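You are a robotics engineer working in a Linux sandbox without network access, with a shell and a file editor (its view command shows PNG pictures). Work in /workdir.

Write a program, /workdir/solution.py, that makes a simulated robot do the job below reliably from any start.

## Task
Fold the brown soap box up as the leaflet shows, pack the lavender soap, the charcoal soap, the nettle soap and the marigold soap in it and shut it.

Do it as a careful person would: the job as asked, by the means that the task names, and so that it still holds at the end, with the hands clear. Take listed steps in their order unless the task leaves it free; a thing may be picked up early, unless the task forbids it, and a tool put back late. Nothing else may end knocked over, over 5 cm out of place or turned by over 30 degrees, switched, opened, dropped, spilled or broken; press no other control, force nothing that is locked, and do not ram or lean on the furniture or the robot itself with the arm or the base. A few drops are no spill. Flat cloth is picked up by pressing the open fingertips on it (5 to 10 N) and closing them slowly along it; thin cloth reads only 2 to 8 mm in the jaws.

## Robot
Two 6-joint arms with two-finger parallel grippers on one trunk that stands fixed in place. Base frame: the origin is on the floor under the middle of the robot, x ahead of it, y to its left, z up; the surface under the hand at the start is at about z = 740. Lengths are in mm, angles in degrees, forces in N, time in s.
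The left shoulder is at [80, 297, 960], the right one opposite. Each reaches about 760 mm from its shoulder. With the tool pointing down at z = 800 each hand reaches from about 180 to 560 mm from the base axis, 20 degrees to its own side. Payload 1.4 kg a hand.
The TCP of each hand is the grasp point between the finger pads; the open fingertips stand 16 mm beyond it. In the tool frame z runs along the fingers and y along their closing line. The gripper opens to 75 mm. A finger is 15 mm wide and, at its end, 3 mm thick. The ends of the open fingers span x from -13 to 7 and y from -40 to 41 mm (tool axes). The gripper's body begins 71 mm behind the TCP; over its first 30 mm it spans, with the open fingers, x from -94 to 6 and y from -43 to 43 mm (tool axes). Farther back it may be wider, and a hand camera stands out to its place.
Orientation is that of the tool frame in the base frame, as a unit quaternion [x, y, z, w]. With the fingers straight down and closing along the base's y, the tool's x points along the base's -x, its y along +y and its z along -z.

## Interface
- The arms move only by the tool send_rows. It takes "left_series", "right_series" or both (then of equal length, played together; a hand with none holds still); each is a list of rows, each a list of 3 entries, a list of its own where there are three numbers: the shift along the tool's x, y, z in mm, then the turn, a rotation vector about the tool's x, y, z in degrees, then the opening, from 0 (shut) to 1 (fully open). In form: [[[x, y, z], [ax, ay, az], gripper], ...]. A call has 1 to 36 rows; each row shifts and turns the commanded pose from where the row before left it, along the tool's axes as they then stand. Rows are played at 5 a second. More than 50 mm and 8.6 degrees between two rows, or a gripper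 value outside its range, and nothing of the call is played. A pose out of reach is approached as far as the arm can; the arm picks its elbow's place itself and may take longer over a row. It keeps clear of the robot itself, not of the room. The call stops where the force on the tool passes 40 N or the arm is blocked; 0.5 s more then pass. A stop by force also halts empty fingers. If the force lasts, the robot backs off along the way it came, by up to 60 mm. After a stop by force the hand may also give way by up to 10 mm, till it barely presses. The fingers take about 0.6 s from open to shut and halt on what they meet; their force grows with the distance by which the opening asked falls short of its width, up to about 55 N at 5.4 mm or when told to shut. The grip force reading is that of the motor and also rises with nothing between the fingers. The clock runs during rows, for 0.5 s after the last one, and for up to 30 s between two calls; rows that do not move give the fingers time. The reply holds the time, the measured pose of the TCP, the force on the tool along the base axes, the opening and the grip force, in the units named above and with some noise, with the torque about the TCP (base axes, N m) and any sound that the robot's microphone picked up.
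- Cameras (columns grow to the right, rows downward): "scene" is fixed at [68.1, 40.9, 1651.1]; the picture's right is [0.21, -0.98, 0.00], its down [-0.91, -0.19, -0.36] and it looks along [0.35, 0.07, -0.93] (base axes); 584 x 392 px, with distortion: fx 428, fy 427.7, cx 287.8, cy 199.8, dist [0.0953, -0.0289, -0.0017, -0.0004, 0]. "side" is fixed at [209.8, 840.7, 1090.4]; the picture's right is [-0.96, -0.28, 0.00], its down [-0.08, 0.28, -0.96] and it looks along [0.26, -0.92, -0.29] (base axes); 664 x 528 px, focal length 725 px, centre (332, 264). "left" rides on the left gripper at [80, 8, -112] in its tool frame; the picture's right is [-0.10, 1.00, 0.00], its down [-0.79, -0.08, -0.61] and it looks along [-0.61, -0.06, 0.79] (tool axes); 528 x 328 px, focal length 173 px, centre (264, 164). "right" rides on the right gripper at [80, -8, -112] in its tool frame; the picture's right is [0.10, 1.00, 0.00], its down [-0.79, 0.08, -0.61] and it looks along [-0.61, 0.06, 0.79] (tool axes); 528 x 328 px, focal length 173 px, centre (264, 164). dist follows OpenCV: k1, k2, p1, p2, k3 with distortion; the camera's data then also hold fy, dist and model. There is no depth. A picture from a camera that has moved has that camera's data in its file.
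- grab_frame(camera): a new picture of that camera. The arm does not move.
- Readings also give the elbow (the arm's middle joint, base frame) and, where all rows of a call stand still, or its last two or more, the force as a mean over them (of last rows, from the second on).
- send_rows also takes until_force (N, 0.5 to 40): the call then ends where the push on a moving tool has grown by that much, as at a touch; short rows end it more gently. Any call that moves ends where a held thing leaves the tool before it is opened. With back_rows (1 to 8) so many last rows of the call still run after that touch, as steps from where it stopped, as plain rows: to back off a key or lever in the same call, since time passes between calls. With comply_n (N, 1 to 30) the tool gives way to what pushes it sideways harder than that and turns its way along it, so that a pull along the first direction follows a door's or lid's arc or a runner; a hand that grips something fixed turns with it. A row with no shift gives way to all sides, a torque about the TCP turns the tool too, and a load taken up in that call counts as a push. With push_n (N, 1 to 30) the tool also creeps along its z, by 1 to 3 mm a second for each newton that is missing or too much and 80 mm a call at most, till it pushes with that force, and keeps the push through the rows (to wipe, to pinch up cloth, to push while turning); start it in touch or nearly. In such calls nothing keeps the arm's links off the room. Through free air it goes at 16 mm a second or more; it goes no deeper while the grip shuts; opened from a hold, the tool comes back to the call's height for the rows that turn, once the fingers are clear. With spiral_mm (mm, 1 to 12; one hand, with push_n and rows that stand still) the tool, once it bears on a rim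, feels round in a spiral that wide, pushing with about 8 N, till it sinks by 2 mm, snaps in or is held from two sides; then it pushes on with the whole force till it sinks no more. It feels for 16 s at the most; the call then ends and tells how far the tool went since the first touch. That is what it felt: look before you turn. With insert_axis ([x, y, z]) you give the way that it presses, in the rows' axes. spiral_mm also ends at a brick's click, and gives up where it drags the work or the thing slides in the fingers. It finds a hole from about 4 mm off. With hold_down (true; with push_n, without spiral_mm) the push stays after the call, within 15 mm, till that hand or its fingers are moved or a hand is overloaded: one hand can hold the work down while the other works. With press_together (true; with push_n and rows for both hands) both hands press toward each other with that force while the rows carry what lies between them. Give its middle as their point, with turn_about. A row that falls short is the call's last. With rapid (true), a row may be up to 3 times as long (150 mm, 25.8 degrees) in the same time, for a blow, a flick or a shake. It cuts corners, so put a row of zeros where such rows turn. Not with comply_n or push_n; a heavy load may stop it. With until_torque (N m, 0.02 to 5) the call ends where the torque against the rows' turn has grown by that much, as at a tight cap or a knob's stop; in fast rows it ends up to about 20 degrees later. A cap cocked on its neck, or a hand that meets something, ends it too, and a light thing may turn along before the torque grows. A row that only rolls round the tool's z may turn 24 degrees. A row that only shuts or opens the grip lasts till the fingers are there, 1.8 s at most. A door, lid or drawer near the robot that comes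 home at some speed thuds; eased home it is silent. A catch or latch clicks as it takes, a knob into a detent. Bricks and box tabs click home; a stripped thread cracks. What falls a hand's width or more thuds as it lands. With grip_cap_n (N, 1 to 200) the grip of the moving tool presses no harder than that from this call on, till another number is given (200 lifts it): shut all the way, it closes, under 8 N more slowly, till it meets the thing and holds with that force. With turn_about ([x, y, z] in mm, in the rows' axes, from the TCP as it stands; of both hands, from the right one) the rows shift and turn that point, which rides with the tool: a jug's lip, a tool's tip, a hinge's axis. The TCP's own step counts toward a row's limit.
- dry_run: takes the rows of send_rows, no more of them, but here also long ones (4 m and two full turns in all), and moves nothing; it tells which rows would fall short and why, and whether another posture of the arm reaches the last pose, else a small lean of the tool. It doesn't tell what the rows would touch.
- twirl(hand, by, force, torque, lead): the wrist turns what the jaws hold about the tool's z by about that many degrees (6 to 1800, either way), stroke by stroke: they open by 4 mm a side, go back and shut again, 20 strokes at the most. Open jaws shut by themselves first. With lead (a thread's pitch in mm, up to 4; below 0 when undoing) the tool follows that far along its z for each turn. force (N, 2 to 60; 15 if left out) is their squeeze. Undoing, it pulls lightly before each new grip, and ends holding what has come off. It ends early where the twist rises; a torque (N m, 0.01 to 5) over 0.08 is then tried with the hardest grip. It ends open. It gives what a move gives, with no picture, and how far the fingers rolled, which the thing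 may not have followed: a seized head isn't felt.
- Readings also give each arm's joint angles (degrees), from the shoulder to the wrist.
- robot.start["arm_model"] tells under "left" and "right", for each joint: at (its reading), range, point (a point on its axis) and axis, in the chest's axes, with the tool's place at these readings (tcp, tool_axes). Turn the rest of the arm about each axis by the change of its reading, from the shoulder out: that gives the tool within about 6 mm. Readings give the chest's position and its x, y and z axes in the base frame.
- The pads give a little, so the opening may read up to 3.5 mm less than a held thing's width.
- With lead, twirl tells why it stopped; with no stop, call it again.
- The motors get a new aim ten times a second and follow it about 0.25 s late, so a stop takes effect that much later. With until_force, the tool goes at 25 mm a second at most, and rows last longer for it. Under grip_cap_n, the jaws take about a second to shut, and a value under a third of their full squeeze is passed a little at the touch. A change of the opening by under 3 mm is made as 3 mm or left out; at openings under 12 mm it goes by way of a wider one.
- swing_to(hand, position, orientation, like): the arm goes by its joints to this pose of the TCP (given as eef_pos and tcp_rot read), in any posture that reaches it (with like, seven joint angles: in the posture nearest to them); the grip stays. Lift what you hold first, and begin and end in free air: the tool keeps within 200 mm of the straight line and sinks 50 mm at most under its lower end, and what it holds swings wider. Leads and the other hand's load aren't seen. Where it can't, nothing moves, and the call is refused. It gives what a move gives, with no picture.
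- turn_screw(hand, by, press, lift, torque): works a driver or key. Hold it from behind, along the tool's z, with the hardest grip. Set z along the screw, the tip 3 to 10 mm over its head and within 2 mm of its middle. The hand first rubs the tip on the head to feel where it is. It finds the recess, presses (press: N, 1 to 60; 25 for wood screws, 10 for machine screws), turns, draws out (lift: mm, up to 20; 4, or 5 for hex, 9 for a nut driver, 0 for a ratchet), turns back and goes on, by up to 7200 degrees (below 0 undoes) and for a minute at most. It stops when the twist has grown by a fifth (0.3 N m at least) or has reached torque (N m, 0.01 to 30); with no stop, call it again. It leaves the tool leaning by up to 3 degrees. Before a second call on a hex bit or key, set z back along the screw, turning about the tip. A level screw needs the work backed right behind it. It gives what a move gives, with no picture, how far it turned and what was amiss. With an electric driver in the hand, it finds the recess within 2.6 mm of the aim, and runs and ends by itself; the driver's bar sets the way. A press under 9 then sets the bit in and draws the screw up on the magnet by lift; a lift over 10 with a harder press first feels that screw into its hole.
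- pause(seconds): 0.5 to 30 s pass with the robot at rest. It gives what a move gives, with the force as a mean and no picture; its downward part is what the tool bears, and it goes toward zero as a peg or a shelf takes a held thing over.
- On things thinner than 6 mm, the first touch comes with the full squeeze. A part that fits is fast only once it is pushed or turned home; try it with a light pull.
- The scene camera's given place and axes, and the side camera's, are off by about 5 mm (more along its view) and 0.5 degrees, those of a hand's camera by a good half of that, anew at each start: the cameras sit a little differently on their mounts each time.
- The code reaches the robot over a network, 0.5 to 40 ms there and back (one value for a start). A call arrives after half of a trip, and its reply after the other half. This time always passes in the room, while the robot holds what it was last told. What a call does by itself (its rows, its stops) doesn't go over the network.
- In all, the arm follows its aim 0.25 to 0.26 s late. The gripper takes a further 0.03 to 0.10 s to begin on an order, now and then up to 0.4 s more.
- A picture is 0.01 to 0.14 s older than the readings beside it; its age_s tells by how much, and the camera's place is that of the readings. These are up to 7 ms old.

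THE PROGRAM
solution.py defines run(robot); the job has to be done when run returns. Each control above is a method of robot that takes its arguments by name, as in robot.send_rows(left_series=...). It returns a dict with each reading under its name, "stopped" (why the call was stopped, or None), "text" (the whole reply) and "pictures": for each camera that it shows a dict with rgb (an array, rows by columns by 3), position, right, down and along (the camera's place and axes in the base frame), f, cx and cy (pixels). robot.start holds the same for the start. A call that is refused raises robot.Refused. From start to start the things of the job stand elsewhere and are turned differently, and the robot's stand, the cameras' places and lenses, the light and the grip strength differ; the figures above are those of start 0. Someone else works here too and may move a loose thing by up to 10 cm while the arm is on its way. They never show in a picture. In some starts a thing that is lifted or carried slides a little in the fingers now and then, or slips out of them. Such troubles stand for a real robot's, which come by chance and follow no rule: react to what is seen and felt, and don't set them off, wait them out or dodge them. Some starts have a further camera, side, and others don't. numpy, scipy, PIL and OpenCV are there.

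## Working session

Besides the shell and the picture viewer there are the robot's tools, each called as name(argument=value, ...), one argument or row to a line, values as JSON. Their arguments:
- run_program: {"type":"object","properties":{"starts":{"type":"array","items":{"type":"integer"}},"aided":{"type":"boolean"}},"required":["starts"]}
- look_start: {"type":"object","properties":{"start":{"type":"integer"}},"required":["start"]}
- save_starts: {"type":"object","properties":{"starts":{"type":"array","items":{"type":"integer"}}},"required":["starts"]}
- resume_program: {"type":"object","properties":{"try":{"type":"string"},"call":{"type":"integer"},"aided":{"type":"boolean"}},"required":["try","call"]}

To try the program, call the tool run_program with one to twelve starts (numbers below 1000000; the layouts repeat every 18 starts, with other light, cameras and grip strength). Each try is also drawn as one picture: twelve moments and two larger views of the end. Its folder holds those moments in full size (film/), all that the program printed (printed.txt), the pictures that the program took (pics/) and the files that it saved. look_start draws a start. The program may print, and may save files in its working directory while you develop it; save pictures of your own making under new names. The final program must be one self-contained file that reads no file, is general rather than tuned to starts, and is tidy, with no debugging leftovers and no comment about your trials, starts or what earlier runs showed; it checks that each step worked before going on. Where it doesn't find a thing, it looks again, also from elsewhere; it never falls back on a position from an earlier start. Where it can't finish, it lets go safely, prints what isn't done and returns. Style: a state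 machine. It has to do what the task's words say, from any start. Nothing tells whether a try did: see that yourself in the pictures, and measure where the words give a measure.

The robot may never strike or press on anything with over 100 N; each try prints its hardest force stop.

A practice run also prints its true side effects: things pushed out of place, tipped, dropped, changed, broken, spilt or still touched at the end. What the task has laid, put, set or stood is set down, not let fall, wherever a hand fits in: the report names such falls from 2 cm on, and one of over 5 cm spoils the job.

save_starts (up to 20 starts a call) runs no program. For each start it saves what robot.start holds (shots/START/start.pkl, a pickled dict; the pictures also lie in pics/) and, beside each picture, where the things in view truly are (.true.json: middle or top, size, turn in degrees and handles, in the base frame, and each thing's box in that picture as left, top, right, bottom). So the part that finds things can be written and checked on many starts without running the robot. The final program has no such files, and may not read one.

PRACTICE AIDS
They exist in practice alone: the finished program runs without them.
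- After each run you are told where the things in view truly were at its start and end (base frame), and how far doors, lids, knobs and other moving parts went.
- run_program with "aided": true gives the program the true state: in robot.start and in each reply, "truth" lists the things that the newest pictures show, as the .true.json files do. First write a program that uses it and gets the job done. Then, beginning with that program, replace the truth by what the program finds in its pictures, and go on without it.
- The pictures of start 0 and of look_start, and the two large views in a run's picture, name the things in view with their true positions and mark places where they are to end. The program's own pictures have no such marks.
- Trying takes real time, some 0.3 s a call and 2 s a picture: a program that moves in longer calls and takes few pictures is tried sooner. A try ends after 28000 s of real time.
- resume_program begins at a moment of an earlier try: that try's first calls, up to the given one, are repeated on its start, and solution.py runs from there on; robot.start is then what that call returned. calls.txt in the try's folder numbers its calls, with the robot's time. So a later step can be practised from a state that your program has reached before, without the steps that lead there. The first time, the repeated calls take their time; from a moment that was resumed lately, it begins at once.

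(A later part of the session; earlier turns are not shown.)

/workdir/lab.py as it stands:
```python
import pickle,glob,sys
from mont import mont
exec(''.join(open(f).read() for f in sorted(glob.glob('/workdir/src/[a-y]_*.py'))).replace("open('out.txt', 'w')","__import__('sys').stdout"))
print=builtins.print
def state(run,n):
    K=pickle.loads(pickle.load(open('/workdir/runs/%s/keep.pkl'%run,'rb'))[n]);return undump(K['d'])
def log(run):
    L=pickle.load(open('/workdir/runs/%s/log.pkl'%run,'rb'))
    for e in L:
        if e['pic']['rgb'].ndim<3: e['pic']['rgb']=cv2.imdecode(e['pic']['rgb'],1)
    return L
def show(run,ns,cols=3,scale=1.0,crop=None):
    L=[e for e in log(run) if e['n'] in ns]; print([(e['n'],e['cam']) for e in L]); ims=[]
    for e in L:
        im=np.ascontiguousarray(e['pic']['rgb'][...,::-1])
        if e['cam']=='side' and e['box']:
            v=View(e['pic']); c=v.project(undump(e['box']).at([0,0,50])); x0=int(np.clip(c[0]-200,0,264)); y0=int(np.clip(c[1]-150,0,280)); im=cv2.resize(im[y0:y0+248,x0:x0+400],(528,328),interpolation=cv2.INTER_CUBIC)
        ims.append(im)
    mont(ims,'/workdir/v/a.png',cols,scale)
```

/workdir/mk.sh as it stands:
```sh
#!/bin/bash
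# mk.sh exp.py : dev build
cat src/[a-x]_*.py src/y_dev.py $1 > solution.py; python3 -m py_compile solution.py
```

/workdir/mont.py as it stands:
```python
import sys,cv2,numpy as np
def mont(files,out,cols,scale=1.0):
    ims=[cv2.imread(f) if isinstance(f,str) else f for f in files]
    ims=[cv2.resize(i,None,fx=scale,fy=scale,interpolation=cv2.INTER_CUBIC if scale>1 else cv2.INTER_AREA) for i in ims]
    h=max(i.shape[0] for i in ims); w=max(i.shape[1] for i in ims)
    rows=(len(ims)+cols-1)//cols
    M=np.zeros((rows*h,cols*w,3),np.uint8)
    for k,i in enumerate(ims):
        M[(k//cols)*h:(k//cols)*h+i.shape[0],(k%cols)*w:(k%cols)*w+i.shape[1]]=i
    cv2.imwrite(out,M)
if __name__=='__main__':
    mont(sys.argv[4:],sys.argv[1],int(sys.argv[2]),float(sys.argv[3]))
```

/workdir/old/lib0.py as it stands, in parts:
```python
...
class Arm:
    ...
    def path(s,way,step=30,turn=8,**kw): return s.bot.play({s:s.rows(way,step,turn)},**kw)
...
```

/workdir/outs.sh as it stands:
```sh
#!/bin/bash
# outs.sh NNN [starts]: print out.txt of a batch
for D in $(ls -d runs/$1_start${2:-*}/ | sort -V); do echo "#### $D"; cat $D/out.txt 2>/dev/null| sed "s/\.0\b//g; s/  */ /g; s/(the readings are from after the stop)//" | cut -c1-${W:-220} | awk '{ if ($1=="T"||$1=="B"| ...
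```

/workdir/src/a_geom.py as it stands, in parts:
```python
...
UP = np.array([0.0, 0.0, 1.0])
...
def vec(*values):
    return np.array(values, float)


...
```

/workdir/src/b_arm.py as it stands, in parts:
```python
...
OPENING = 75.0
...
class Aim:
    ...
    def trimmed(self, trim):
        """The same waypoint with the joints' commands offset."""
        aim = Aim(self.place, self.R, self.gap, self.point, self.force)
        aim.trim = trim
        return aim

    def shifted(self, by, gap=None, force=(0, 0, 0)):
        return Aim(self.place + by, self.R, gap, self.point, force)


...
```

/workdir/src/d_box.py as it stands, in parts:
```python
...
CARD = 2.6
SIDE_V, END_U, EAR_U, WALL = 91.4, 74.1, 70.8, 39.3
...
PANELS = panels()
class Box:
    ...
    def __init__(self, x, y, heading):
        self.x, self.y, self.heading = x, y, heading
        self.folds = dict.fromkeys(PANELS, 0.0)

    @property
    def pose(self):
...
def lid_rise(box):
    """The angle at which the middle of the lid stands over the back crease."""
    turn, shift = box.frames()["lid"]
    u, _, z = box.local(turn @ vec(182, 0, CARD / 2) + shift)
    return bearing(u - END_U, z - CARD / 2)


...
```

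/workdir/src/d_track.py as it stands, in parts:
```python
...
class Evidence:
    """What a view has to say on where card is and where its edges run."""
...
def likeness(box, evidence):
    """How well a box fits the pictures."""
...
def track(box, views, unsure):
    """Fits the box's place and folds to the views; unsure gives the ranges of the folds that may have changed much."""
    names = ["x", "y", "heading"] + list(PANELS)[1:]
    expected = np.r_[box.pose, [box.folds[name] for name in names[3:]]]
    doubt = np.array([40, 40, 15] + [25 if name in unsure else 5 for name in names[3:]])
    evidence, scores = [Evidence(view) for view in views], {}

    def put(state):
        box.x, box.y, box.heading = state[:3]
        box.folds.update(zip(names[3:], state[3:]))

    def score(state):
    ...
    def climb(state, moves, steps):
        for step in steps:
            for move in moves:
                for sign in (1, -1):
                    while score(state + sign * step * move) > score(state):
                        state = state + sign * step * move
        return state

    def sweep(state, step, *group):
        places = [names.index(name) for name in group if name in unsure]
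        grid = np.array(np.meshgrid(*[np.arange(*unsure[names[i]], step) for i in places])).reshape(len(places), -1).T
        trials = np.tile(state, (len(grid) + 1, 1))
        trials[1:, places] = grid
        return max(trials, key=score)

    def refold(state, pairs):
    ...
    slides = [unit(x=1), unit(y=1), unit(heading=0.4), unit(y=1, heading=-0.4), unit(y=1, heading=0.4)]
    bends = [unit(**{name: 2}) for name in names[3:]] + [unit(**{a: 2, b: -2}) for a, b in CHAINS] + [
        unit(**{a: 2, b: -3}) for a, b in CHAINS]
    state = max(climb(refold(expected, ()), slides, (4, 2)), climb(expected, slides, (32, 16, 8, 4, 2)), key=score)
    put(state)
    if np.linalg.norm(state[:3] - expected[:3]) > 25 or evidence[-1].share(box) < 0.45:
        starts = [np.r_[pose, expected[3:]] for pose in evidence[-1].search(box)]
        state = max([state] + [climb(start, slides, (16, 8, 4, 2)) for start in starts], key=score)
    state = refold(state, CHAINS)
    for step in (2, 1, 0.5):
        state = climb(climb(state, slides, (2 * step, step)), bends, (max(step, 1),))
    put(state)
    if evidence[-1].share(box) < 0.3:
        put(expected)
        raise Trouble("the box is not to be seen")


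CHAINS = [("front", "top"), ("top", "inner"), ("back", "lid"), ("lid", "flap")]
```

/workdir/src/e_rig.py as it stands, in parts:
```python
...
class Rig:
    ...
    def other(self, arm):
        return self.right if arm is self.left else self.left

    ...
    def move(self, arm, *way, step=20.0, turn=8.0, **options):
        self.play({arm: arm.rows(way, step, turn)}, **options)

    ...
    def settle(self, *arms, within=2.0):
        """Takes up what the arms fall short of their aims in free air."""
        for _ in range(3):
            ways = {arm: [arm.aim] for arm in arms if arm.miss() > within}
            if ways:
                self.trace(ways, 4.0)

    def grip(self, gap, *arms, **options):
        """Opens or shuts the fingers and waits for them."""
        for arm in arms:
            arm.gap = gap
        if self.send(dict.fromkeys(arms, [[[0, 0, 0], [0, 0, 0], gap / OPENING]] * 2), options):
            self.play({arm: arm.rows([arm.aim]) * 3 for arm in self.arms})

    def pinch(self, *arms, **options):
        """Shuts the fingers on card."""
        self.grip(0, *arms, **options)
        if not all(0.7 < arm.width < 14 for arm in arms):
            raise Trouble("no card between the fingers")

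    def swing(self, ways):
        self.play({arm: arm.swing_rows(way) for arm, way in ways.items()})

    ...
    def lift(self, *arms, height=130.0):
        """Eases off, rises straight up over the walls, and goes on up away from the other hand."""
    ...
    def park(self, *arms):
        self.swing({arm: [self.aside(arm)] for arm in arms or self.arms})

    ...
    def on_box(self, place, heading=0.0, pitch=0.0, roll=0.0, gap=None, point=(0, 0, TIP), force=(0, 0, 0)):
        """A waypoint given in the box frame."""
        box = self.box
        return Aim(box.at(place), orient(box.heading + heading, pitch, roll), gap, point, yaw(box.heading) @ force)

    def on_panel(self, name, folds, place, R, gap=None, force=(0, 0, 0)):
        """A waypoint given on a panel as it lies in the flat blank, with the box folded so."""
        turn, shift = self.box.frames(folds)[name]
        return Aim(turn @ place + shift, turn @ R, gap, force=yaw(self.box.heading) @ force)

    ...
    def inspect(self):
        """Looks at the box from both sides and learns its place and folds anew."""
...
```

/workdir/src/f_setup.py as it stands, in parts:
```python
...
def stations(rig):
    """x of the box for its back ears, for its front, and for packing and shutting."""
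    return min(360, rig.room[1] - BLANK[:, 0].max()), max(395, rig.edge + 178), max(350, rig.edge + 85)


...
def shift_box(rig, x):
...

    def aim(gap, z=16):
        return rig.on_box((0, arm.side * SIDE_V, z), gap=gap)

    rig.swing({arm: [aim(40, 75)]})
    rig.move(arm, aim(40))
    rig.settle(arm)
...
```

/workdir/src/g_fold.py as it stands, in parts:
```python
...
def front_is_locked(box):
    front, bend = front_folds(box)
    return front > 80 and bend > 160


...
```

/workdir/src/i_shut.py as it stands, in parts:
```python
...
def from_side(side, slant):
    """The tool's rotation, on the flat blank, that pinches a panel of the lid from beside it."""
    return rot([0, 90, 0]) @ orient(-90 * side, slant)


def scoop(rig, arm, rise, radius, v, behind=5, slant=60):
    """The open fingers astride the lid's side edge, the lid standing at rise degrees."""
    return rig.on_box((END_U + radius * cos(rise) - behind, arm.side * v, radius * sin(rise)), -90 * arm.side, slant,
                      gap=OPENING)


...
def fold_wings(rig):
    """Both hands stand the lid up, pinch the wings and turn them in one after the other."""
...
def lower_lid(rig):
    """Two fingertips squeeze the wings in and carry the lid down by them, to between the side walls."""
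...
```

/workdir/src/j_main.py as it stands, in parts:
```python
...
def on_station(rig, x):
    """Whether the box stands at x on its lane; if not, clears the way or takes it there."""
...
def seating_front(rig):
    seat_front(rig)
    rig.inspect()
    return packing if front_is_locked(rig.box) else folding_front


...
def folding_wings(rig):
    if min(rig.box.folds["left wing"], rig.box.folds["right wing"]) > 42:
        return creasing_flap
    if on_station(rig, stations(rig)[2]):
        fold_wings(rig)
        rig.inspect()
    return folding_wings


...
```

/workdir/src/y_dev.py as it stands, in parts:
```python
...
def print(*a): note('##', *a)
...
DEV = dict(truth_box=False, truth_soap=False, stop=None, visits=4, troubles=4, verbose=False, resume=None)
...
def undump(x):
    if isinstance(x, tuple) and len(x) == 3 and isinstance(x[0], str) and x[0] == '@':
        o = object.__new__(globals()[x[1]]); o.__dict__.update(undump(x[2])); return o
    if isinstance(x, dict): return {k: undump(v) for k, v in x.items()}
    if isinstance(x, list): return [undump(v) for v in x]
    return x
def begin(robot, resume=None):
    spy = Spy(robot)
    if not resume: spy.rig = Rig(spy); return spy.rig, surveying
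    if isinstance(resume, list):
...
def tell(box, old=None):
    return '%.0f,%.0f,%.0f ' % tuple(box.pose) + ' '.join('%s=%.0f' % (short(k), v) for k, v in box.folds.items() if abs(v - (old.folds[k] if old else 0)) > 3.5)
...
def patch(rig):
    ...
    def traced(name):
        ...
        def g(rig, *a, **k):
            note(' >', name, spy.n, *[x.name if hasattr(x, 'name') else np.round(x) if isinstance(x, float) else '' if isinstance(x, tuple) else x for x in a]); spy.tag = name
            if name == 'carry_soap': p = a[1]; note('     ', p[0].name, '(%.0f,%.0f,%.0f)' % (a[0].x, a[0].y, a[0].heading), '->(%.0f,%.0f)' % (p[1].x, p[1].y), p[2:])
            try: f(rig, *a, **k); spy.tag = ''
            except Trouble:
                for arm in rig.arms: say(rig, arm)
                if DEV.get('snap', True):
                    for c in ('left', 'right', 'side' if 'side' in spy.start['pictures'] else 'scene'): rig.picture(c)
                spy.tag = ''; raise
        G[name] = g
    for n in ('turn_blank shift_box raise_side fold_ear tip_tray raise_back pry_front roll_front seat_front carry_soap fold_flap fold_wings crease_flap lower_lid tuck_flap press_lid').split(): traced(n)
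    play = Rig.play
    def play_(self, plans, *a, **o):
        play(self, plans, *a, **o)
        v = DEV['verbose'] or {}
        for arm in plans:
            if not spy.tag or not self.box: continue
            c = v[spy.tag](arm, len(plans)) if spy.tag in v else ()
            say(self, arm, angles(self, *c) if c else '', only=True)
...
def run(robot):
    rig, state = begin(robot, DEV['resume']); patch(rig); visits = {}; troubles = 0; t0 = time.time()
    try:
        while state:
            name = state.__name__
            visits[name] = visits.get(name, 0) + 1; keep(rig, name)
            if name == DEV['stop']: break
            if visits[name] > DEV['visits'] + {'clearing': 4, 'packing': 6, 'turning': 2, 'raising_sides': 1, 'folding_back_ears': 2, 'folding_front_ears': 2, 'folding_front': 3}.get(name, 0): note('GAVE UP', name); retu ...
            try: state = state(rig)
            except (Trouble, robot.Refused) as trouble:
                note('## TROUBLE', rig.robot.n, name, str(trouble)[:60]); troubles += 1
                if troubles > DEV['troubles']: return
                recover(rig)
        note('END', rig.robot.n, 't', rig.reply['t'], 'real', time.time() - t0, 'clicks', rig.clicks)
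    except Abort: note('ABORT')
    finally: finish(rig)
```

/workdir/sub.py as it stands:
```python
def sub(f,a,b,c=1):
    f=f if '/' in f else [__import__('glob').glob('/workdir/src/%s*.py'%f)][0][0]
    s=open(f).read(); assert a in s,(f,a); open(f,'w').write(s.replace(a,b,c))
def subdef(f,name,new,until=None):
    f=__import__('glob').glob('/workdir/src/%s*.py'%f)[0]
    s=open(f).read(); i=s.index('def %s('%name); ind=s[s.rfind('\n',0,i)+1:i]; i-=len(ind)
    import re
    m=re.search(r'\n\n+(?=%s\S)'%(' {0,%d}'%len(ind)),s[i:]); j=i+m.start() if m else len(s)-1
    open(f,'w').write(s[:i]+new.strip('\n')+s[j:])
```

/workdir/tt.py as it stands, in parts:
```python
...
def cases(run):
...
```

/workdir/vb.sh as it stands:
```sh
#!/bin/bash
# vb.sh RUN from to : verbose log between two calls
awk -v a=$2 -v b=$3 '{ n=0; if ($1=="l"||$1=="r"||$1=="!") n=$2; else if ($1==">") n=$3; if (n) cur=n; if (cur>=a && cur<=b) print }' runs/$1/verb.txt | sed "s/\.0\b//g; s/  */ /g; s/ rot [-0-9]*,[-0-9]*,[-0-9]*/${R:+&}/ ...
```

View /workdir/v/a.png

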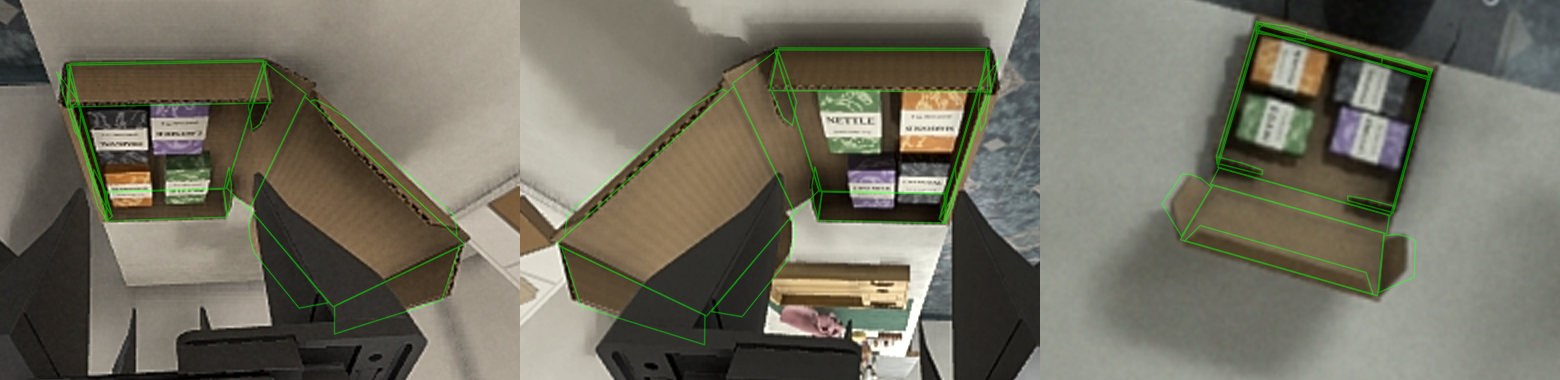

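```bash
cd /workdir; export OMP_NUM_THREADS=1 OPENBLAS_NUM_THREADS=1; cat > /tmp/t.py <<'E'
import sys; sys.path.insert(0,'/workdir')
from tt import *
c=[c for c in cases('077_start17') if c['n']==610][0]
box=copy.deepcopy(c['prior']); print(tell(box), c['unsure']); track(box,c['views'],c['unsure']); ev=[Evidence(v) for v in c['views']]
t0=time.time(); print(tell(box), likeness(box,ev), time.time()-t0)
for lid in range(0,40,5):
    best=None
    for back in np.arange(25,60,1.0):
        b=copy.deepcopy(box); b.folds.update({'back':back,'lid':lid,'left wing':61,'right wing':56,'flap':52}); sc=likeness(b,ev)
        if best is None or sc>best[0]: best=sc,back
    print(lid,best)
E
python3 /tmp/t.py
```

```text
358,-12,-2 F=96 T=125 I=80 B=41 L=10 FL=62 LS=94 LFE=84 LBE=90 LW=60 RS=92 RFE=82 RBE=92 RW=60 {'back': (10, 95), 'lid': (-10, 60), 'flap': (20, 100), 'left wing': (-10, 110), 'right wing': (-10, 110)}
360,-22,-0 F=98 T=125 I=77 B=53 L=6 FL=55 LS=94 LFE=86 LBE=90 LW=34 RS=92 RFE=82 RBE=92 RW=38 4015.770782171792 0.005944490432739258
0 (np.float64(3929.277318549757), np.float64(55.0))
5 (np.float64(4015.0329533275967), np.float64(52.0))
10 (np.float64(4121.119757028266), np.float64(48.0))
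15 (np.float64(4227.208629503278), np.float64(44.0))
20 (np.float64(4295.912940109901), np.float64(40.0))
25 (np.float64(4291.274508582044), np.float64(37.0))
30 (np.float64(4179.8320596649355), np.float64(33.0))
35 (np.float64(4026.284195417351), np.float64(29.0))
```

```bash
cd /workdir; export OMP_NUM_THREADS=1 OPENBLAS_NUM_THREADS=1; cat > /tmp/ed.py <<'E'
import sys; sys.path.insert(0,'/workdir')
from sub import *
sub('d_track','''    names = ["x", "y", "heading"] + list(PANELS)[1:]
''','''    names = ["x", "y", "heading"] + [name for name in PANELS if name not in box.fixed]
''')
sub('d_track','''        grid = np.array(np.meshgrid(*[np.arange(*unsure[names[i]], step) for i in places])).reshape(len(places), -1).T
''','''        ranges = [np.arange(*unsure[names[i]], step / (2 if names[i] in ("back", "lid") else 1)) for i in places]
        grid = np.array(np.meshgrid(*ranges)).reshape(len(places), -1).T
''')
sub('d_track','''    state = refold(state, CHAINS)
    for step in (2, 1, 0.5):
        state = climb(climb(state, slides, (2 * step, step)), bends, (max(step, 1),))
    put(state)
''','''    state = climb(refold(np.r_[state[:3], expected[3:]], CHAINS), slides, (4, 2))
    state = refold(state, CHAINS)
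    for step in (2, 1, 0.5):
        state = climb(climb(state, slides, (2 * step, step)), bends, (max(step, 1),))
    put(state)
''')
sub('d_box','''        self.folds = dict.fromkeys(PANELS, 0.0)
''','''        self.folds = dict.fromkeys(PANELS, 0.0)
        self.fixed = {"base"}  # the panels that cannot turn any more
''')
sub('j_','''    return packing if front_is_locked(rig.box) else folding_front
''','''    if not front_is_locked(rig.box):
        return folding_front
    tray = [name for name in PANELS if name.split()[-1] in ("front", "top", "inner", "side", "ear")]
    rig.box.folds.update(dict.fromkeys(tray, 89.5))
    rig.box.fixed.update(tray)
    return packing
''')
sub('y_','''o.__dict__.update(undump(x[2])); return o''','''o.__dict__.update(undump(x[2]))
    if isinstance(x, tuple) and len(x) == 3 and isinstance(x[0], str) and x[0] == '@':
        if x[1] == 'Box' and not hasattr(o, 'fixed'):
            o.fixed = {'base'}
            if front_is_locked(o) and o.folds['flap'] > 30:
                tray = [name for name in PANELS if name.split()[-1] in ("front", "top", "inner", "side", "ear")]; o.folds.update(dict.fromkeys(tray, 89.5)); o.fixed.update(tray)
        return o''')
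subdef('i_','fold_wings','''
def fold_wing(rig, arm):
    """One hand bears on a soap; the other stands the lid up by a wing, pinches that and turns it in."""
    s, holder, name, R = arm.side, rig.other(arm), arm.name + " wing", from_side(arm.side, 68)
    rise, lid = lid_rise(rig.box) + 4, rig.box.folds["lid"] + 2
    rig.unsure = {"back": (10, 95), "lid": (-10, 60), "flap": (20, 100), name: (-10, 110)}

    def on_soap(z, force=0):
        return rig.on_box((-24, -48 * s, z), 30 * s, 26, 31 * s, 0, force=(0, 0, -force))

    def aim(wing, gap=None, stand=72, out=0):
        return rig.on_panel(name, {"back": stand - lid, "lid": lid, name: wing},
                            vec(182, 93 * s, CARD / 2) - out * R[:, 2], R, gap)

    rig.swing({holder: [on_soap(90)], arm: [scoop(rig, arm, rise, 108, 170).shifted(40 * UP, OPENING)]})
    rig.move(holder, on_soap(29), on_soap(27, 20), step=15)
    rig.move(arm, *[scoop(rig, arm, *way) for way in ((rise, 108, 160), (rise, 108, 98), (70, 108, 94, 30, 68))])
    rig.settle(arm)
    rig.move(arm, aim(0, 8).trimmed(arm.aim.trim), step=8)
    rig.settle(arm)
    rig.pinch(arm)
    for angles in ((20, 40, 60), (80, 100, 115, 128), (100, 80, 62)):
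        rig.move(arm, *map(aim, angles))
    rig.move(arm, aim(62, 0, 52))
    rig.grip(20, arm)
    rig.move(arm, aim(62, 20, 52, 60))
    rig.box.folds.update({"back": 40, name: 60})
    rig.lift(holder)
    rig.park()
''')
sub('j_','''    if min(rig.box.folds["left wing"], rig.box.folds["right wing"]) > 42:
        return creasing_flap
    if on_station(rig, stations(rig)[2]):
        fold_wings(rig)
        rig.inspect()
    return folding_wings
''','''    for arm in rig.arms:
        if rig.box.folds[arm.name + " wing"] < 45:
            if on_station(rig, stations(rig)[2]):
                fold_wing(rig, arm)
                rig.inspect()
            return folding_wings
    return creasing_flap
''')
sub('y_',"fold_wings crease_flap","fold_wing crease_flap")
sub('f_','''    def aim(gap, z=16):
        return rig.on_box((0, arm.side * SIDE_V, z), gap=gap)

    rig.swing({arm: [aim(40, 75)]})
''','''    def aim(gap, rise=0):
        return rig.on_box((0, arm.side * SIDE_V, (30 if "front" in box.fixed else 16) + rise), gap=gap)

    rig.swing({arm: [aim(40, 55)]})
''')
sub('y_',"'folding_front': 3}","'folding_front': 3, 'folding_wings': 2}")
E
python3 /tmp/ed.py; cat > e.py <<'E'
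CAM = lambda arm, n: ('side',) if n == 1 or arm.name == 'left' else ()
DEV.update(troubles=1, resume=[('073_start17',547),('073_start14',588)], verbose=dict.fromkeys(('fold_wing','crease_flap','lower_lid','tuck_flap','press_lid'), CAM), visits=3)
E
./mk.sh e.py; head -12 lab.py; python3 tt.py 077_start17 073_start17:544:568:586:604:622:647:668 073_start14:585:608:626:644:663
```

```text
import pickle,glob,sys
from mont import mont
exec(''.join(open(f).read() for f in sorted(glob.glob('/workdir/src/[a-y]_*.py'))).replace("open('out.txt', 'w')","__import__('sys').stdout"))
print=builtins.print
def state(run,n):
    K=pickle.loads(pickle.load(open('/workdir/runs/%s/keep.pkl'%run,'rb'))[n]);return undump(K['d'])
def log(run):
    L=pickle.load(open('/workdir/runs/%s/log.pkl'%run,'rb'))
    for e in L:
        if e['pic']['rgb'].ndim<3: e['pic']['rgb']=cv2.imdecode(e['pic']['rgb'],1)
    return L
def show(run,ns,cols=3,scale=1.0,crop=None):
077_17 566  10s s69 -2.0,-0.9,0.4 L:9+5 FL:60+4 LW?:0+56 RW:9+5
077_17 572  8s s69 -1.5,-0.4,0.2 LW?:0+56
077_17 590  1s s66 -0.6,-1.4,0.6 B?:19+18 LW:52+6
077_17 610  11s s60 -1.7,-0.4,0.4 B?:20+20 L?:9+12 FL?:60-10
073_17 544 fold_flap 6s s66 -0.1,0.6,0.4 B?:31+8 FL?:-1+68
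073_17 568 fold_wing 7s s56 -1.6,0.1,0.2 B?:31+10 L?:-1+27 FL?:-1+53
073_17 586 shift_box 1s s57 -0.1,-0.9,0.4 B?:31+7 L?:-1+30 FL?:-1+49
073_17 604 lower_lid 10s s55 -1.6,0.1,0.4 FL?:-1+53
073_17 622 lower_lid 7s s92 -2.6,-0.4,-0.0 
073_17 647 tuck_flap 3s s95 -5.1,0.1,0.4 B?:91-7 L:84+7 LW:87+5
073_17 668 tuck_flap 3s s93 -2.1,0.1,0.2 LW:87+5
073_14 585 fold_flap 4s s72 0.9,0.4,0.8 B?:30+6 FL?:-1+63
073_14 608 fold_wing 8s s66 0.3,-0.6,0.2 B?:30+8 L?:-1+31 FL?:-1+51
073_14 626 lower_lid 10s s66 0.3,-0.1,0.2 FL?:-1+51 LBE:94-5
073_14 644 shift_box 1s s67 0.3,-1.6,0.4 FL?:-1+53 LBE:94-5
073_14 663 lower_lid 7s s94 -1.2,-0.7,0.4 LBE:94-5 LW:88-6 RW:86+6
```

resume_program(
  try="073_start17",
  call=547,
  aided=true,
)

```text
start 17: the program ran to its end; ended at 1033 s after 188 calls; force stops 0; side effects: none; picture: runs/079_start17/film.png
truly, at the start (base frame, mm): brown soap box middle [475.0, -24.0, 741.0], turned -86.0 degrees; lavender soap middle [366.0, 171.0, 752.0], turned 121.0 degrees; brown soap box inside top [477.0, -24.0, 743.0], turned -86.0 degrees; charcoal soap middle [590.0, 177.0, 752.0], turned 156.0 degrees; nettle soap middle [520.0, -225.0, 752.0], turned 0.0 degrees; marigold soap middle [517.0, -344.0, 752.0], turned 93.0 degrees; brown soap box left front ear middle [373.0, 80.0, 741.0], turned to 0.0 degrees (shut 90.0, open 0.0); brown soap box inner wall middle [337.0, -34.0, 741.0], turned to 0.0 degrees (shut 90.0, open 0.0); brown soap box wall top middle [359.0, -32.0, 741.0], turned to 0.0 degrees (shut 90.0, open 0.0); brown soap box front wall middle [382.0, -31.0, 741.0], turned to -0.0 degrees (shut 90.0, open 0.0); brown soap box right front ear middle [388.0, -142.0, 741.0], turned to 0.0 degrees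 (shut 90.0, open 0.0); brown soap box left side middle [467.0, 87.0, 741.0], turned to 0.0 degrees (shut 90.0, open 0.0); brown soap box right side middle [483.0, -135.0, 741.0], turned to 0.0 degrees (shut 90.0, open 0.0); brown soap box left back ear middle [560.0, 93.0, 741.0], turned to 0.0 degrees (shut 90.0, open 0.0); brown soap box back wall middle [569.0, -18.0, 741.0], turned to -0.0 degrees (shut 90.0, open 0.0); brown soap box right back ear middle [576.0, -128.0, 741.0], turned to 0.0 degrees (shut 90.0, open 0.0)
truly, at the end (base frame, mm): brown soap box middle [338.0, -26.0, 741.0], turned -88.0 degrees; lavender soap middle [372.0, 13.0, 755.0], turned 87.0 degrees; brown soap box inside top [340.0, -26.0, 743.0], turned -88.0 degrees; charcoal soap middle [318.0, 12.0, 755.0], turned 90.0 degrees; nettle soap middle [377.0, -68.0, 755.0], turned 93.0 degrees; marigold soap middle [319.0, -66.0, 755.0], turned -85.0 degrees; gift crate middle [458.0, 400.0, 756.0], turned -90.0 degrees; brown soap box right lid wing middle [394.0, -111.0, 824.0], turned to 88.8 degrees (shut 90.0, open 0.0); brown soap box right side middle [341.0, -117.0, 761.0], turned to 91.6 degrees (shut 90.0, open 0.0); brown soap box left lid wing middle [388.0, 63.0, 824.0], turned to 89.2 degrees (shut 90.0, open 0.0); brown soap box lid flap middle [355.0, -25.0, 887.0], turned to 63.2 degrees (shut 90.0, open 0.0); brown soap box left side middle [335.0, 65.0, 761.0], turned to 91.8 degrees (shut 90.0, open 0.0); brown soap box right back ear middle [409.0, -92.0, 760.0], turned to 95.1 degrees (shut 90.0, open 0.0); brown soap box wall top middle [267.0, -28.0, 781.0], turned to 88.0 degrees (shut 90.0, open 0.0); brown soap box lid middle [405.0, -24.0, 829.0], turned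 to 75.4 degrees (shut 90.0, open 0.0); brown soap box inner wall middle [271.0, -28.0, 762.0], turned to 90.9 degrees (shut 90.0, open 0.0)
truly, parts that move: brown soap box left front ear turns from 90 (shut) to 0 (open) degrees: 0 at the start, 0 to 0 on the way, 0 at the end; brown soap box inner wall turns from 90 (shut) to 0 (open) degrees: 0 at the start, 0 to 90.9 on the way, 90.9 at the end; brown soap box wall top turns from 90 (shut) to 0 (open) degrees: 0 at the start, 0 to 88.1 on the way, 88 at the end; brown soap box front wall turns from 90 (shut) to 0 (open) degrees: -0 at the start, -0 to 89.2 on the way, 89.2 at the end; brown soap box right front ear turns from 90 (shut) to 0 (open) degrees: 0 at the start, 0 to 0 on the way, 0 at the end; brown soap box left side turns from 90 (shut) to 0 (open) degrees: 0 at the start, 0 to 92 on the way, 91.8 at the end; brown soap box right side turns from 90 (shut) to 0 (open) degrees: 0 at the start, 0 to 91.6 on the way, 91.6 at the end; brown soap box left back ear turns from 90 (shut) to 0 (open) degrees: 0 at the start, 0 to 101.2 on the way, 101.2 at the end
```

```bash
cd /workdir; ./outs.sh 079; ./vb.sh 079_start17 547 700 | head -120
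```

```text
#### runs/079_start17/

resume ('073_start17', 547) 0.49
 > fold_wing 547 left T 353,-17,1 F=89 T=88 I=91 B=39 FL=53 LS=90 LFE=90 LBE=90 LW=62 RS=90 RFE=90 RBE=90 RW=8 
 > fold_wing 589 right T 353,-17,1 FL=48 RW=63 
 > crease_flap 625
 l 648 -55,348,175 tip -51,346,177 rot 0,0,0 F 1,0,1 w74.6 
 r 648 82,-28,144 tip 81,-27,149 rot 0,0,0 F -2,-1,2 w0 
## TROUBLE 651 creasing_flap no card between the fingers T 356,-51,-16 B=23 L=48 FL=64 ERR FL+26
 > shift_box 660 368 T 368,-21,-1 ERR FL+26
 > lower_lid 675 T 344,-23,2 B=53 L=70 LBE=94 LW=89 RBE=95 RW=88 ERR 20,1,0 B+39 L-38 FL+22
 > lower_lid 705 T 342,-24,2 B=45 L=75 ERR 21,1,0 B+47 L-47 FL+30
GAVE UP lowering_lid
 > fold_wing 547 left
 r 548 -24,-48,90 tip -21,-49,91 F 0,0,0 w0 
 l 549 148,170,114 tip 148,170,118 F -10,-2,0 w75 [BW=39 FW=89 IW=91 LBE=90 LS=90 RBE=90 RLW=8 RS=90 WT=88 box=350,-20,741/0/0]
 r 551 -24,-48,27 0,0,-20 tip -23,-50,29 F 1,-2,24 w0 [box=350,-19,741/0/0]
 l 553 81,94,101 tip 107,109,106 F 4,4,1 w75 [BW=59 LLW=-0 L=2 LF=64 box=351,-20,741/0/0]
 l 555 81,94,101 tip 98,106,107 F 5,9,4 w75 [BW=62 L=4]
 l 557 81,94,101 tip 97,106,107 F 1,8,4 w75
 l 559 81,94,101 tip 98,105,107 F 2,8,4 w75
 l 561 110,93,103 tip 104,86,103 F -2,2,0 w8 [BW=73 LLW=1 L=5 box=354,-23,741/-3/0]
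 l 563 110,93,103 tip 104,87,103 F -3,-2,0 w7.8
 l 565 110,93,103 tip 110,90,103 F 10,1,-2 w7.8 [BW=71]
 l 567 110,93,103 tip 111,91,102 F 4,0,-1 w7.8 [BW=70]
 l 570 105,90,105 tip 106,85,105 F 5,-2,-3 w2.1 [LLW=60 L=2]
 l 572 105,82,105 tip 105,81,107 F -4,10,-2 w3.4 [BW=64 LLW=122 L=3 LF=60 box=349,-19,743/0/1]
 l 574 104,89,105 tip 106,93,103 F 0,1,-3 w2.1 [BW=60 LLW=63 L=8 LF=53 box=349,-19,741/1/0]
 l 576 138,89,88 tip 136,93,86 F -9,5,0 w2.1 [BW=45 L=2]
 l 579 113,116,136 tip 116,113,136 F 4,-2,0 w20.2 [BW=39 LLW=62 L=1]
 r 581 -24,-83,130 tip -23,-82,124 F 0,1,-2 w0
 l 583 -64,347,175 tip -60,344,176 F 5,-1,1 w75
 r 583 -64,-313,175 tip -64,-310,172 F -1,0,-2 w74.9 
 T 353,-17,1 F=89 T=88 I=91 B=39 FL=53 LS=90 LFE=90 LBE=90 LW=62 RS=90 RFE=90 RBE=90 RW=8 
 > fold_wing 589 right
 l 591 -24,48,90 tip -20,49,92 F 0,1,0 w0
 r 591 147,-170,114 tip 150,-173,115 F -11,4,0 w74.9 
 l 593 -24,48,27 0,0,-20 tip -23,53,29 F -3,2,20 w0
 r 595 81,-94,101 tip 90,-101,99 F 5,-3,0 w74.9 [BW=63 L=5]
 r 597 81,-94,101 tip 77,-92,101 F -6,2,2 w74.9 [BW=69 L=6 RLW=9]
 r 599 81,-94,101 tip 77,-91,102 F -1,-1,0 w74.9 [L=5 RLW=8]
 r 601 81,-94,101 tip 81,-93,102 F -7,3,2 w74.9 [BW=68]
 r 603 111,-93,102 tip 112,-92,104 F -9,4,2 w7.7 [BW=65]
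 r 606 106,-90,104 tip 111,-88,108 F 5,0,2 w2.1 [BW=62 L=10 RLW=60]
 r 608 106,-82,104 tip 110,-83,108 F -3,-11,2 w2.2 [BW=64 L=8 LF=24 RLW=126]
 r 610 106,-89,104 tip 111,-90,108 F -3,-1,-1 w1.9 [BW=63 L=10 LF=48 RLW=63]
 r 612 139,-89,87 tip 142,-90,90 F -7,0,0 w1.9 [BW=47 L=5]
 r 615 114,-116,135 tip 117,-113,132 F 5,1,-1 w20 [BW=39 L=1]
 l 617 -24,83,130 tip -23,82,128 F 1,-1,-2 w0 [LBE=89]
 l 619 -57,348,175 tip -53,347,175 F 5,-2,1 w74.6
 r 619 -66,-312,175 tip -63,-309,173 F 5,1,0 w74.9 
 T 353,-17,1 FL=48 RW=63 
 > crease_flap 625
 r 627 227,-28,184 tip 229,-28,182 F 13,4,3 w31.8
 r 629 227,-28,114 tip 232,-27,119 F -1,-1,0 w31.8 [BW=36 LF=58]
 r 631 227,-28,114 tip 231,-27,114 F 4,1,2 w31.8 [BW=35 LF=67]
 r 633 227,-28,114 tip 229,-27,114 F 13,4,2 w31.8 [LF=70]
 r 635 71,-28,192 tip 77,-27,189 F 12,5,3 w31.8 [BW=81 L=7 LF=65]
 r 637 67,-28,186 0,0,-2 tip 68,-27,187 F -2,0,1 w31.8 [BW=83 L=9 LF=68]
 r 639 66,-28,177 0,0,-4 tip 65,-27,182 F -4,-3,5 w31.8 [BW=82 L=10 LF=92]
 r 641 68,-28,169 0,0,-5 tip 67,-29,177 F -1,-1,10 w31.8 [BW=78 L=15 LF=114]
 r 643 80,-28,156 0,0,-4 tip 81,-27,154 F 1,1,6 w24 [BW=28 L=75 LF=98]
 r 645 77,-28,144 0,0,-2 tip 69,-28,140 F 0,0,5 w17.1 [BW=11 L=97 LF=92]
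 r 647 82,-28,144 tip 81,-28,149 F 5,2,4 w0 [L=92 LF=69]
 l 648 -55,348,175 tip -51,346,177 F 1,0,1 w74.6 
 r 648 82,-28,144 tip 81,-27,149 F -2,-1,2 w0 
## TROUBLE 651 creasing_flap no card between the fingers
 T 356,-51,-16 B=23 L=48 FL=64 ERR FL+26
 > shift_box 660 368
 r 661 0,-91,85 tip -2,-93,84 F -5,-6,0 w39.8 
 r 662 0,-91,30 tip 0,-90,32 F -1,-2,1 w39.8 
 r 663 0,-91,30 tip 0,-92,30 F -1,-1,0 w39.8 
 r 665 0,-91,30 tip -2,-95,29 F -3,-3,0 w1.9 
 r 666 0,-91,30 tip -1,-93,30 F -8,-4,0 w1.9 
 r 667 0,-91,30 tip 0,-92,30 F -2,-2,0 w1.9 
 r 669 0,-126,130 tip -2,-126,127 F -5,-2,-3 w25.9 
 T 368,-21,-1 ERR FL+26
 > lower_lid 675
 l 677 131,144,125 tip 128,145,124 F -7,1,0 w0 [BW=23 L=48 LF=64 box=364,-23,741/-1/0]
 r 677 129,-143,126 tip 127,-147,126 F 4,1,1 w0 
 l 679 127,107,106 tip 127,107,109 F -2,1,1 w0
 r 679 125,-105,107 tip 125,-104,111 F 1,-1,1 w0 
 l 681 127,107,106 tip 127,107,105 F -2,1,0 w0
 r 681 125,-105,107 tip 125,-105,106 F 1,-1,1 w0 
 l 683 115,96,110 0,-2,0 tip 117,95,105 F 7,-1,1 w0 [BW=24 LLW=72 L=50 RLW=73 box=364,-24,741/-1/0]
 r 683 115,-96,110 0,2,0 tip 115,-95,105 F 2,-2,0 w0 
 l 685 108,91,112 0,-4,0 tip 106,89,111 F 4,2,0 w0 [BW=32 LLW=88 L=46 RLW=90]
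 r 685 108,-91,112 0,4,0 tip 105,-88,111 F 1,-4,0 w0 
 l 687 82,88,125 0,-5,0 tip 85,88,125 F 6,3,0 w0 [BW=42 LLW=91 L=43 RBE=89 RLW=92 box=363,-24,745/-1/3]
 r 687 82,-88,125 0,5,0 tip 84,-88,125 F 2,-3,-3 w0 
 l 689 40,88,116 0,-5,0 tip 36,87,117 F 9,2,-2 w0 [BW=56 LLW=90 L=51 RLW=93 box=349,-26,742/1/0]
 r 689 40,-88,116 0,5,0 tip 38,-89,116 F 5,-3,-1 w0 
 l 691 5,88,93 -1,-5,0 tip 12,86,101 F 4,4,1 w0 [BW=54 LBE=92 LLW=89 L=69 RBE=93 RLW=94 box=349,-26,741/1/0]
 r 691 5,-88,93 -1,5,0 tip 14,-89,99 F 1,-6,-1 w0 
 l 693 -14,88,69 -1,-5,-1 tip -14,82,74 F 2,1,1 w0 [LBE=97 LLW=90 LS=92 L=70 LF=63 RBE=95 RLW=102 RS=91 box=340,-28,741/1/0]
 r 693 -14,-88,69 -1,5,-1 tip -14,-82,73 F 0,-3,4 w0 
 l 695 -17,88,57 0,-5,-1 tip -22,82,56 F 0,0,1 w0 [LBE=94 LLW=89 RLW=88 box=340,-25,741/2/0]
 r 695 -17,-88,57 0,5,-1 tip -22,-82,57 F 0,-1,2 w0 
 l 697 -17,116,57 tip -16,115,56 F 1,-2,-4 w0
 r 697 -17,-116,57 tip -14,-115,55 F 4,2,-2 w0 
 l 699 -17,151,130 tip -18,151,127 F 0,-1,-2 w0
 r 699 -16,-151,130 tip -18,-151,128 F 0,1,-4 w0 
 T 344,-23,2 B=53 L=70 LBE=94 LW=89 RBE=95 RW=88 ERR 20,1,0 B+39 L-38 FL+22
```

```bash
cd /workdir
cp src/i_shut.py old/i_shut_079.py; for r in 059 060 066 068; do echo == $r; sed "s/\.0\b//g; s/  */ /g" runs/${r}_start9/out.txt | cut -c1-190 | tail -22; done
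```

```text
== 059
l 587 aim [89.6 -7.5 0. ] [ 0. 0. -12.] tip [88.4 -1.9 2.2] rot [1.3 0.7 0.4] F [-4.1 2.1 13.2] w 0 sl 38 [BW=87 FW=89 LLW=87 LS=90 L=76 LF=56 RLW=87 RS=90 WT=84 box=365,30,741/-2/0]
r 590 aim [-79. -5. 73.6] tip [-78.5 -4.3 73.2] rot [ 0.4 -0.1 0. ] F [0.5 1.7 1.1] w 0 sl 51 []
r 593 aim [-70.6 -5. 63.4] [ 2. 0. -1.] tip [-67.8 -5.5 63.6] rot [ 0.2 -0.5 -0.2] F [-3.4 -2.1 2. ] w 0 sl 51 [IW=94 LF=80 RFE=90]
r 596 aim [-63.7 -5. 74.6] [ 4. 0. -1.5] tip [-61.8 -7.7 69.3] rot [-0.3 -0.3 -0.6] F [-1.9 0.2 -2.1] w 0 sl 53 [BW=86 L=74 LF=83 box=368,29,741/-1/0]
r 599 aim [-60.8 -5. 67.9] [ 6. 0. -1.] tip [-55.4 -7.6 71.5] rot [-0.2 -1. -0.5] F [-3.4 -1.5 -0.7] w 0 sl 54 [L=73 LF=96]
r 602 aim [-62.7 -5. 56. ] [ 6. 0. -1.5] tip [-55.3 -4.6 63.5] rot [ 0.2 -1.1 -0.5] F [-2.5 1.9 1.1] w 0 sl 53 [LF=101]
r 605 aim [-64.7 -5. 44.2] [ 6. 0. -2.] tip [-60.6 -4.2 45.3] rot [ 0.2 -0.6 -0.5] F [-0.1 -0. 1.5] w 0 sl 51 [L=74 LF=90]
[LF=63]
r 613 aim [-50. -10. 52.] [ 0. 0. -3.] tip [-51.8 -3. 58.5] rot [ 1.5 -0.7 0.7] F [0.5 0.8 3.5] w 0 sl 50 [BW=89 L=85 LF=50]
r 615 aim [-50. -10. 44.] [ 0. 0. -5.] tip [-52.8 -3.5 52. ] rot [ 1.4 -0.2 0.2] F [-6.3 -4.8 6. ] w 0 sl 51 [BW=90 L=86 LF=34 RBE=91]
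r 617 aim [-50. -10. 42.] [ 0. 0. -8.] tip [-52.9 -3.4 49.7] rot [1. 0. 0.3] F [-2.1 -2.3 6. ] w 0 sl 52 [L=88 LF=23]
[BW=88 L=86 LF=46]
[]
== keep shut call 624 t 660.3
== 060
[BW=87 FW=89 LLW=87 LS=90 L=76 LF=56 RLW=87 RS=90 WT=84 box=365,30,741/-2/0]
r 590 aim [-79. -25. 73.6] tip [-78.7 -25.3 73.1] rot [-0.1 -0.1 -0. ] F [-0.3 -0.4 0.5] w 0 sl 47 [IW=94]
l 592 aim [30.5 40. 52.9] [-0.6 0. -2. ] tip [32.9 40.5 59. ] rot [-0. -0.2 0.2] F [-0.1 0.4 5.4] w 0 sl 56 [BW=88 L=77]
r 595 aim [-69.9 -25. 62.8] [2. 0. 0.] tip [-61.2 -24.6 68. ] rot [ 0.5 -1.7 -1.1] F [0.7 0.5 2.8] w 0 sl 47 [BW=91 L=83 LF=55]
l 595 aim [30.5 40. 52.9] [-0.6 0. -2. ] tip [29.3 40.1 51.5] rot [0.3 0.7 0.1] F [-0.8 1. 4.7] w 0 sl 57 
r 598 aim [-64.6 -25. 64.3] [3.5 0. 0. ] tip [-56.6 -25.4 67.2] rot [ 0.3 -1.5 -0.6] F [-3.4 -4.6 1.7] w 0 sl 48 [RFE=90]
l 598 aim [30.8 40. 54.3] [-0.9 -0. -3. ] tip [29. 40.2 51.2] rot [0.2 0.5 0.1] F [-5.2 1.6 5.9] w 0 sl 57 
r 601 aim [-62. -25. 60.8] [ 4.5 -0. 0. ] tip [-56.1 -24.4 64.5] rot [ 0.4 -1. -0.7] F [-1.2 -2. -0.3] w 0 sl 48 [LF=54]
l 601 aim [30.6 40. 53.5] [-0.9 -0. -3. ] tip [29.3 40.2 51.6] rot [-0. 0.3 0. ] F [ 2.1 -1.2 3.8] w 0 sl 57 
r 604 aim [-63.9 -25. 48.9] [ 4. 0. -1.5] tip [-59.3 -23.2 53.9] rot [ 0.3 -1.1 -0.2] F [-1.1 -4.3 3.5] w 0 sl 47 [L=86 LF=32]
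l 604 aim [29.8 40. 49.7] [-2.1 0. -7. ] tip [28.2 40.6 48.2] rot [0.1 0.3 0. ] F [4.6 0.1 7.8] w 0 sl 56 
r 607 aim [-65.1 -25. 43.8] [ 3. 0. -2.] tip [-60.1 -22.9 50.4] rot [ 0.2 -1.4 -0.3] F [ 0.4 -2. 6.3] w 0 sl 46 [L=87 LF=14]
l 607 aim [29.4 40. 47.4] [ -3. -0. -10.] tip [27.8 41.3 46.7] rot [ 0.2 0.2 -0.3] F [ 5.6 -1.5 8.8] w 0 sl 55 
[LF=13]
r 615 aim [-50. -10. 52.] [ 0. 0. -3.] tip [-48.9 -6.7 52.7] rot [ 0.6 -0.7 0.5] F [-1.8 -0.8 1.3] w 0 sl 50 [BW=90 L=86 LF=34 RBE=91]
r 617 aim [-50. -10. 44.] [ 0. 0. -5.] tip [-49.5 -6.7 49.9] rot [ 0.6 -0.7 0.5] F [-2.5 -3.6 6.1] w 0 sl 51 [L=87 LF=24]
r 619 aim [-50. -10. 42.] [ 0. 0. -8.] tip [-49.4 -7. 48.2] rot [ 0.8 -0.5 0.5] F [-1.7 -2.1 7.2] w 0 sl 52 [L=88 LF=17]
[L=87 LF=32]
[]
== keep shut call 626 t 658.9
== 066
[BW=87 FW=89 LLW=87 LS=90 L=76 LF=56 RLW=87 RS=90 WT=84 box=365,30,741/-2/0]
r 588 aim [-96. -25. 53.] tip [-95.5 -23.5 53.7] rot [ 0.7 -0. 0.2] F [-0.7 -2.3 1.1] w 0 sl 41 [IW=94]
r 591 aim [-78. -25. 53.] [1.5 0. 0. ] tip [-77.7 -20. 56.8] rot [ 1. -1. 0.5] F [-3.4 -3. 0.5] w 0 sl 44 [LF=60]
l 593 aim [33.1 35. 55.1] [-1.2 0. -5. ] tip [33. 36. 60.9] rot [0.2 0.4 0.3] F [ 3.9 -0.3 7.6] w 0 sl 54 [box=365,29,741/-2/0]
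r 596 aim [-66. -25. 53.] [ 2.5 -0. 0. ] tip [-69. -22.2 51.3] rot [0.6 0.6 0.1] F [-2.7 -0.4 -1.4] w 0 sl 45 [BW=86 LF=76 box=366,29,741/-1/0]
r 599 aim [-55. -25. 53.] [3. 0. 0.] tip [-54.7 -30.6 51.4] rot [-0.8 0.4 0.1] F [-3.1 -1.2 -2.7] w 0 sl 47 [BW=84 L=77 LF=88 box=372,24,741/2/0]
r 602 aim [-53. -25. 53.] [3. 0. 0.] tip [-52.1 -30.3 50.9] rot [-1.3 0. -0.6] F [-3.4 -3.5 -3. ] w 0 sl 47 [LF=93]
r 605 aim [-55. -25. 51.] [ 3. 0. -0.5] tip [-54.7 -30.5 47.7] rot [-1.2 0.1 -0.3] F [-0.7 1.2 -0.6] w 0 sl 47 [BW=85 L=78 LF=90]
l 605 aim [31.4 35. 47.4] [-2. -0. -9.] tip [38.3 33.5 59.5] rot [-0.8 -1.2 0.5] F [ 1.7 0.7 14.1] w 0 sl 55 
r 608 aim [-55. -25. 51.] [ 3. 0. -0.5] tip [-56.3 -28.6 47.3] rot [-1.1 0.2 -0.1] F [-2. -3.6 0.3] w 0 sl 47 [L=79]
l 608 aim [31.4 35. 47.4] [ -2. -0. -13.] tip [37.9 33.6 59. ] rot [-1. -0.7 0.6] F [ 2.6 2.5 18. ] w 0 sl 55 
 ! 609 stopped in row 1 (left hand): the force on the tool passed its limit at 40 N (the readings are from after the stop); the commanded pose is now the measured one ['stopped in row 1 (lef
ABORT 
== 068
r 590 aim [-96. -20. 53.] tip [-95.6 -19.5 53.4] rot [-0.1 -0.1 0.2] F [-1.5 -1.1 0.7] w 0 sl 43 [IW=94]
r 593 aim [-78. -20. 53.] [1.5 0. 0. ] tip [-73.8 -15.5 58.2] rot [ 0.9 -1.8 -0.2] F [-3.2 -2. -3.1] w 0 sl 45 [BW=86 LF=68]
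l 595 aim [36. 28. 56.8] [-2.4 0. -8. ] tip [34.2 29.4 60.6] rot [0. 1. 0.2] F [0.9 0.6 9.9] w 0 sl 52 [LF=65]
r 598 aim [-66. -20. 53.] [ 2.5 -0. 0. ] tip [-69.3 -16.3 51.7] rot [1.1 0.6 0.9] F [-3.6 -0.3 -0.6] w 0 sl 46 [LF=78 RFE=90]
r 601 aim [-55. -20. 53.] [3. 0. 0.] tip [-59.3 -20.8 50.6] rot [-0.4 1.1 0.2] F [-1.9 2.8 -2.3] w 0 sl 48 [BW=85 LF=90 box=368,27,741/0/0]
r 604 aim [-53. -20. 53.] [3. 0. 0.] tip [-56.6 -21.7 50.4] rot [-0.3 1. 0.1] F [-4.5 0.3 -2.4] w 0 sl 48 [L=77 LF=93]
r 607 aim [-54. -20. 45.] [ 3. 0. -1.5] tip [-56. -21.4 43.5] rot [-0.1 0.3 0.3] F [-1.6 0.4 -0.6] w 0 sl 47 [L=79 LF=97]
l 607 aim [35.5 28. 55.4] [-2.4 0. -9. ] tip [36.4 28. 58.7] rot [-0.3 0.3 0.2] F [0.7 0.2 9.7] w 0 sl 52 
r 610 aim [-54. -20. 38.] [ 3. 0. -1.5] tip [-54.4 -21.4 39.1] rot [-0.4 -0.2 -0.1] F [-2.8 -0.6 1.2] w 0 sl 46 [L=80 LF=101]
l 610 aim [35. 28. 53.2] [ -2.4 0. -10. ] tip [35.8 28.2 57.2] rot [-0.3 0.4 0.2] F [ 0.3 0.9 11.7] w 0 sl 53 
r 613 aim [-54. -20. 35.] [ 3. 0. -1.5] tip [-53.3 -21.1 37.8] rot [-0.2 -0.5 -0.1] F [-2. -0.1 2.7] w 0 sl 46 [L=81 LF=103]
l 613 aim [34.6 28. 51.1] [ -2.4 0. -11. ] tip [35.5 28.4 56.4] rot [-0.4 0.4 0.2] F [ 3. -0.7 13.3] w 0 sl 53 
r 616 aim [-54. -20. 35.] [ 3. 0. -1.5] tip [-53.3 -21. 37.9] rot [-0.1 -0.4 -0. ] F [-2. -1. 1.4] w 0 sl 46 [BW=86 L=87 LF=110]
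l 616 aim [34.4 28. 49.6] [ -2.4 0. -13. ] tip [33.7 28.4 50.8] rot [-0.4 0.5 0.1] F [ 3.1 0.3 13.7] w 0 sl 53 
[BW=89 L=91 LF=89 box=365,27,741/-1/0]
r 625 aim [-50. -10. 52.] [ 0. 0. -3.] tip [-50.4 -7.3 53.8] rot [ 0.5 -0.7 0.6] F [0.3 0.9 1.2] w 0 sl 50 [RBE=89]
r 627 aim [-50. -10. 44.] [ 0. 0. -5.] tip [-52.6 -10. 42.2] rot [-0.2 -0.1 0.6] F [0.2 0.6 2.5] w 0 sl 52 [L=92 LF=88]
r 629 aim [-50. -10. 42.] [ 0. 0. -8.] tip [-53. -10. 37.7] rot [-0.5 0. 0.2] F [3.8 3.9 2.4] w 0 sl 52 [L=94 LF=86 RBE=90]
r 631 aim [-50. -10. 42.] [ 0. 0. -12.] tip [-53.2 -10.8 36.6] rot [-0.4 0.1 0.2] F [-4.2 -4.6 7. ] w 0 sl 52 []
[]
[]
== keep shut call 638 t 664.4
```

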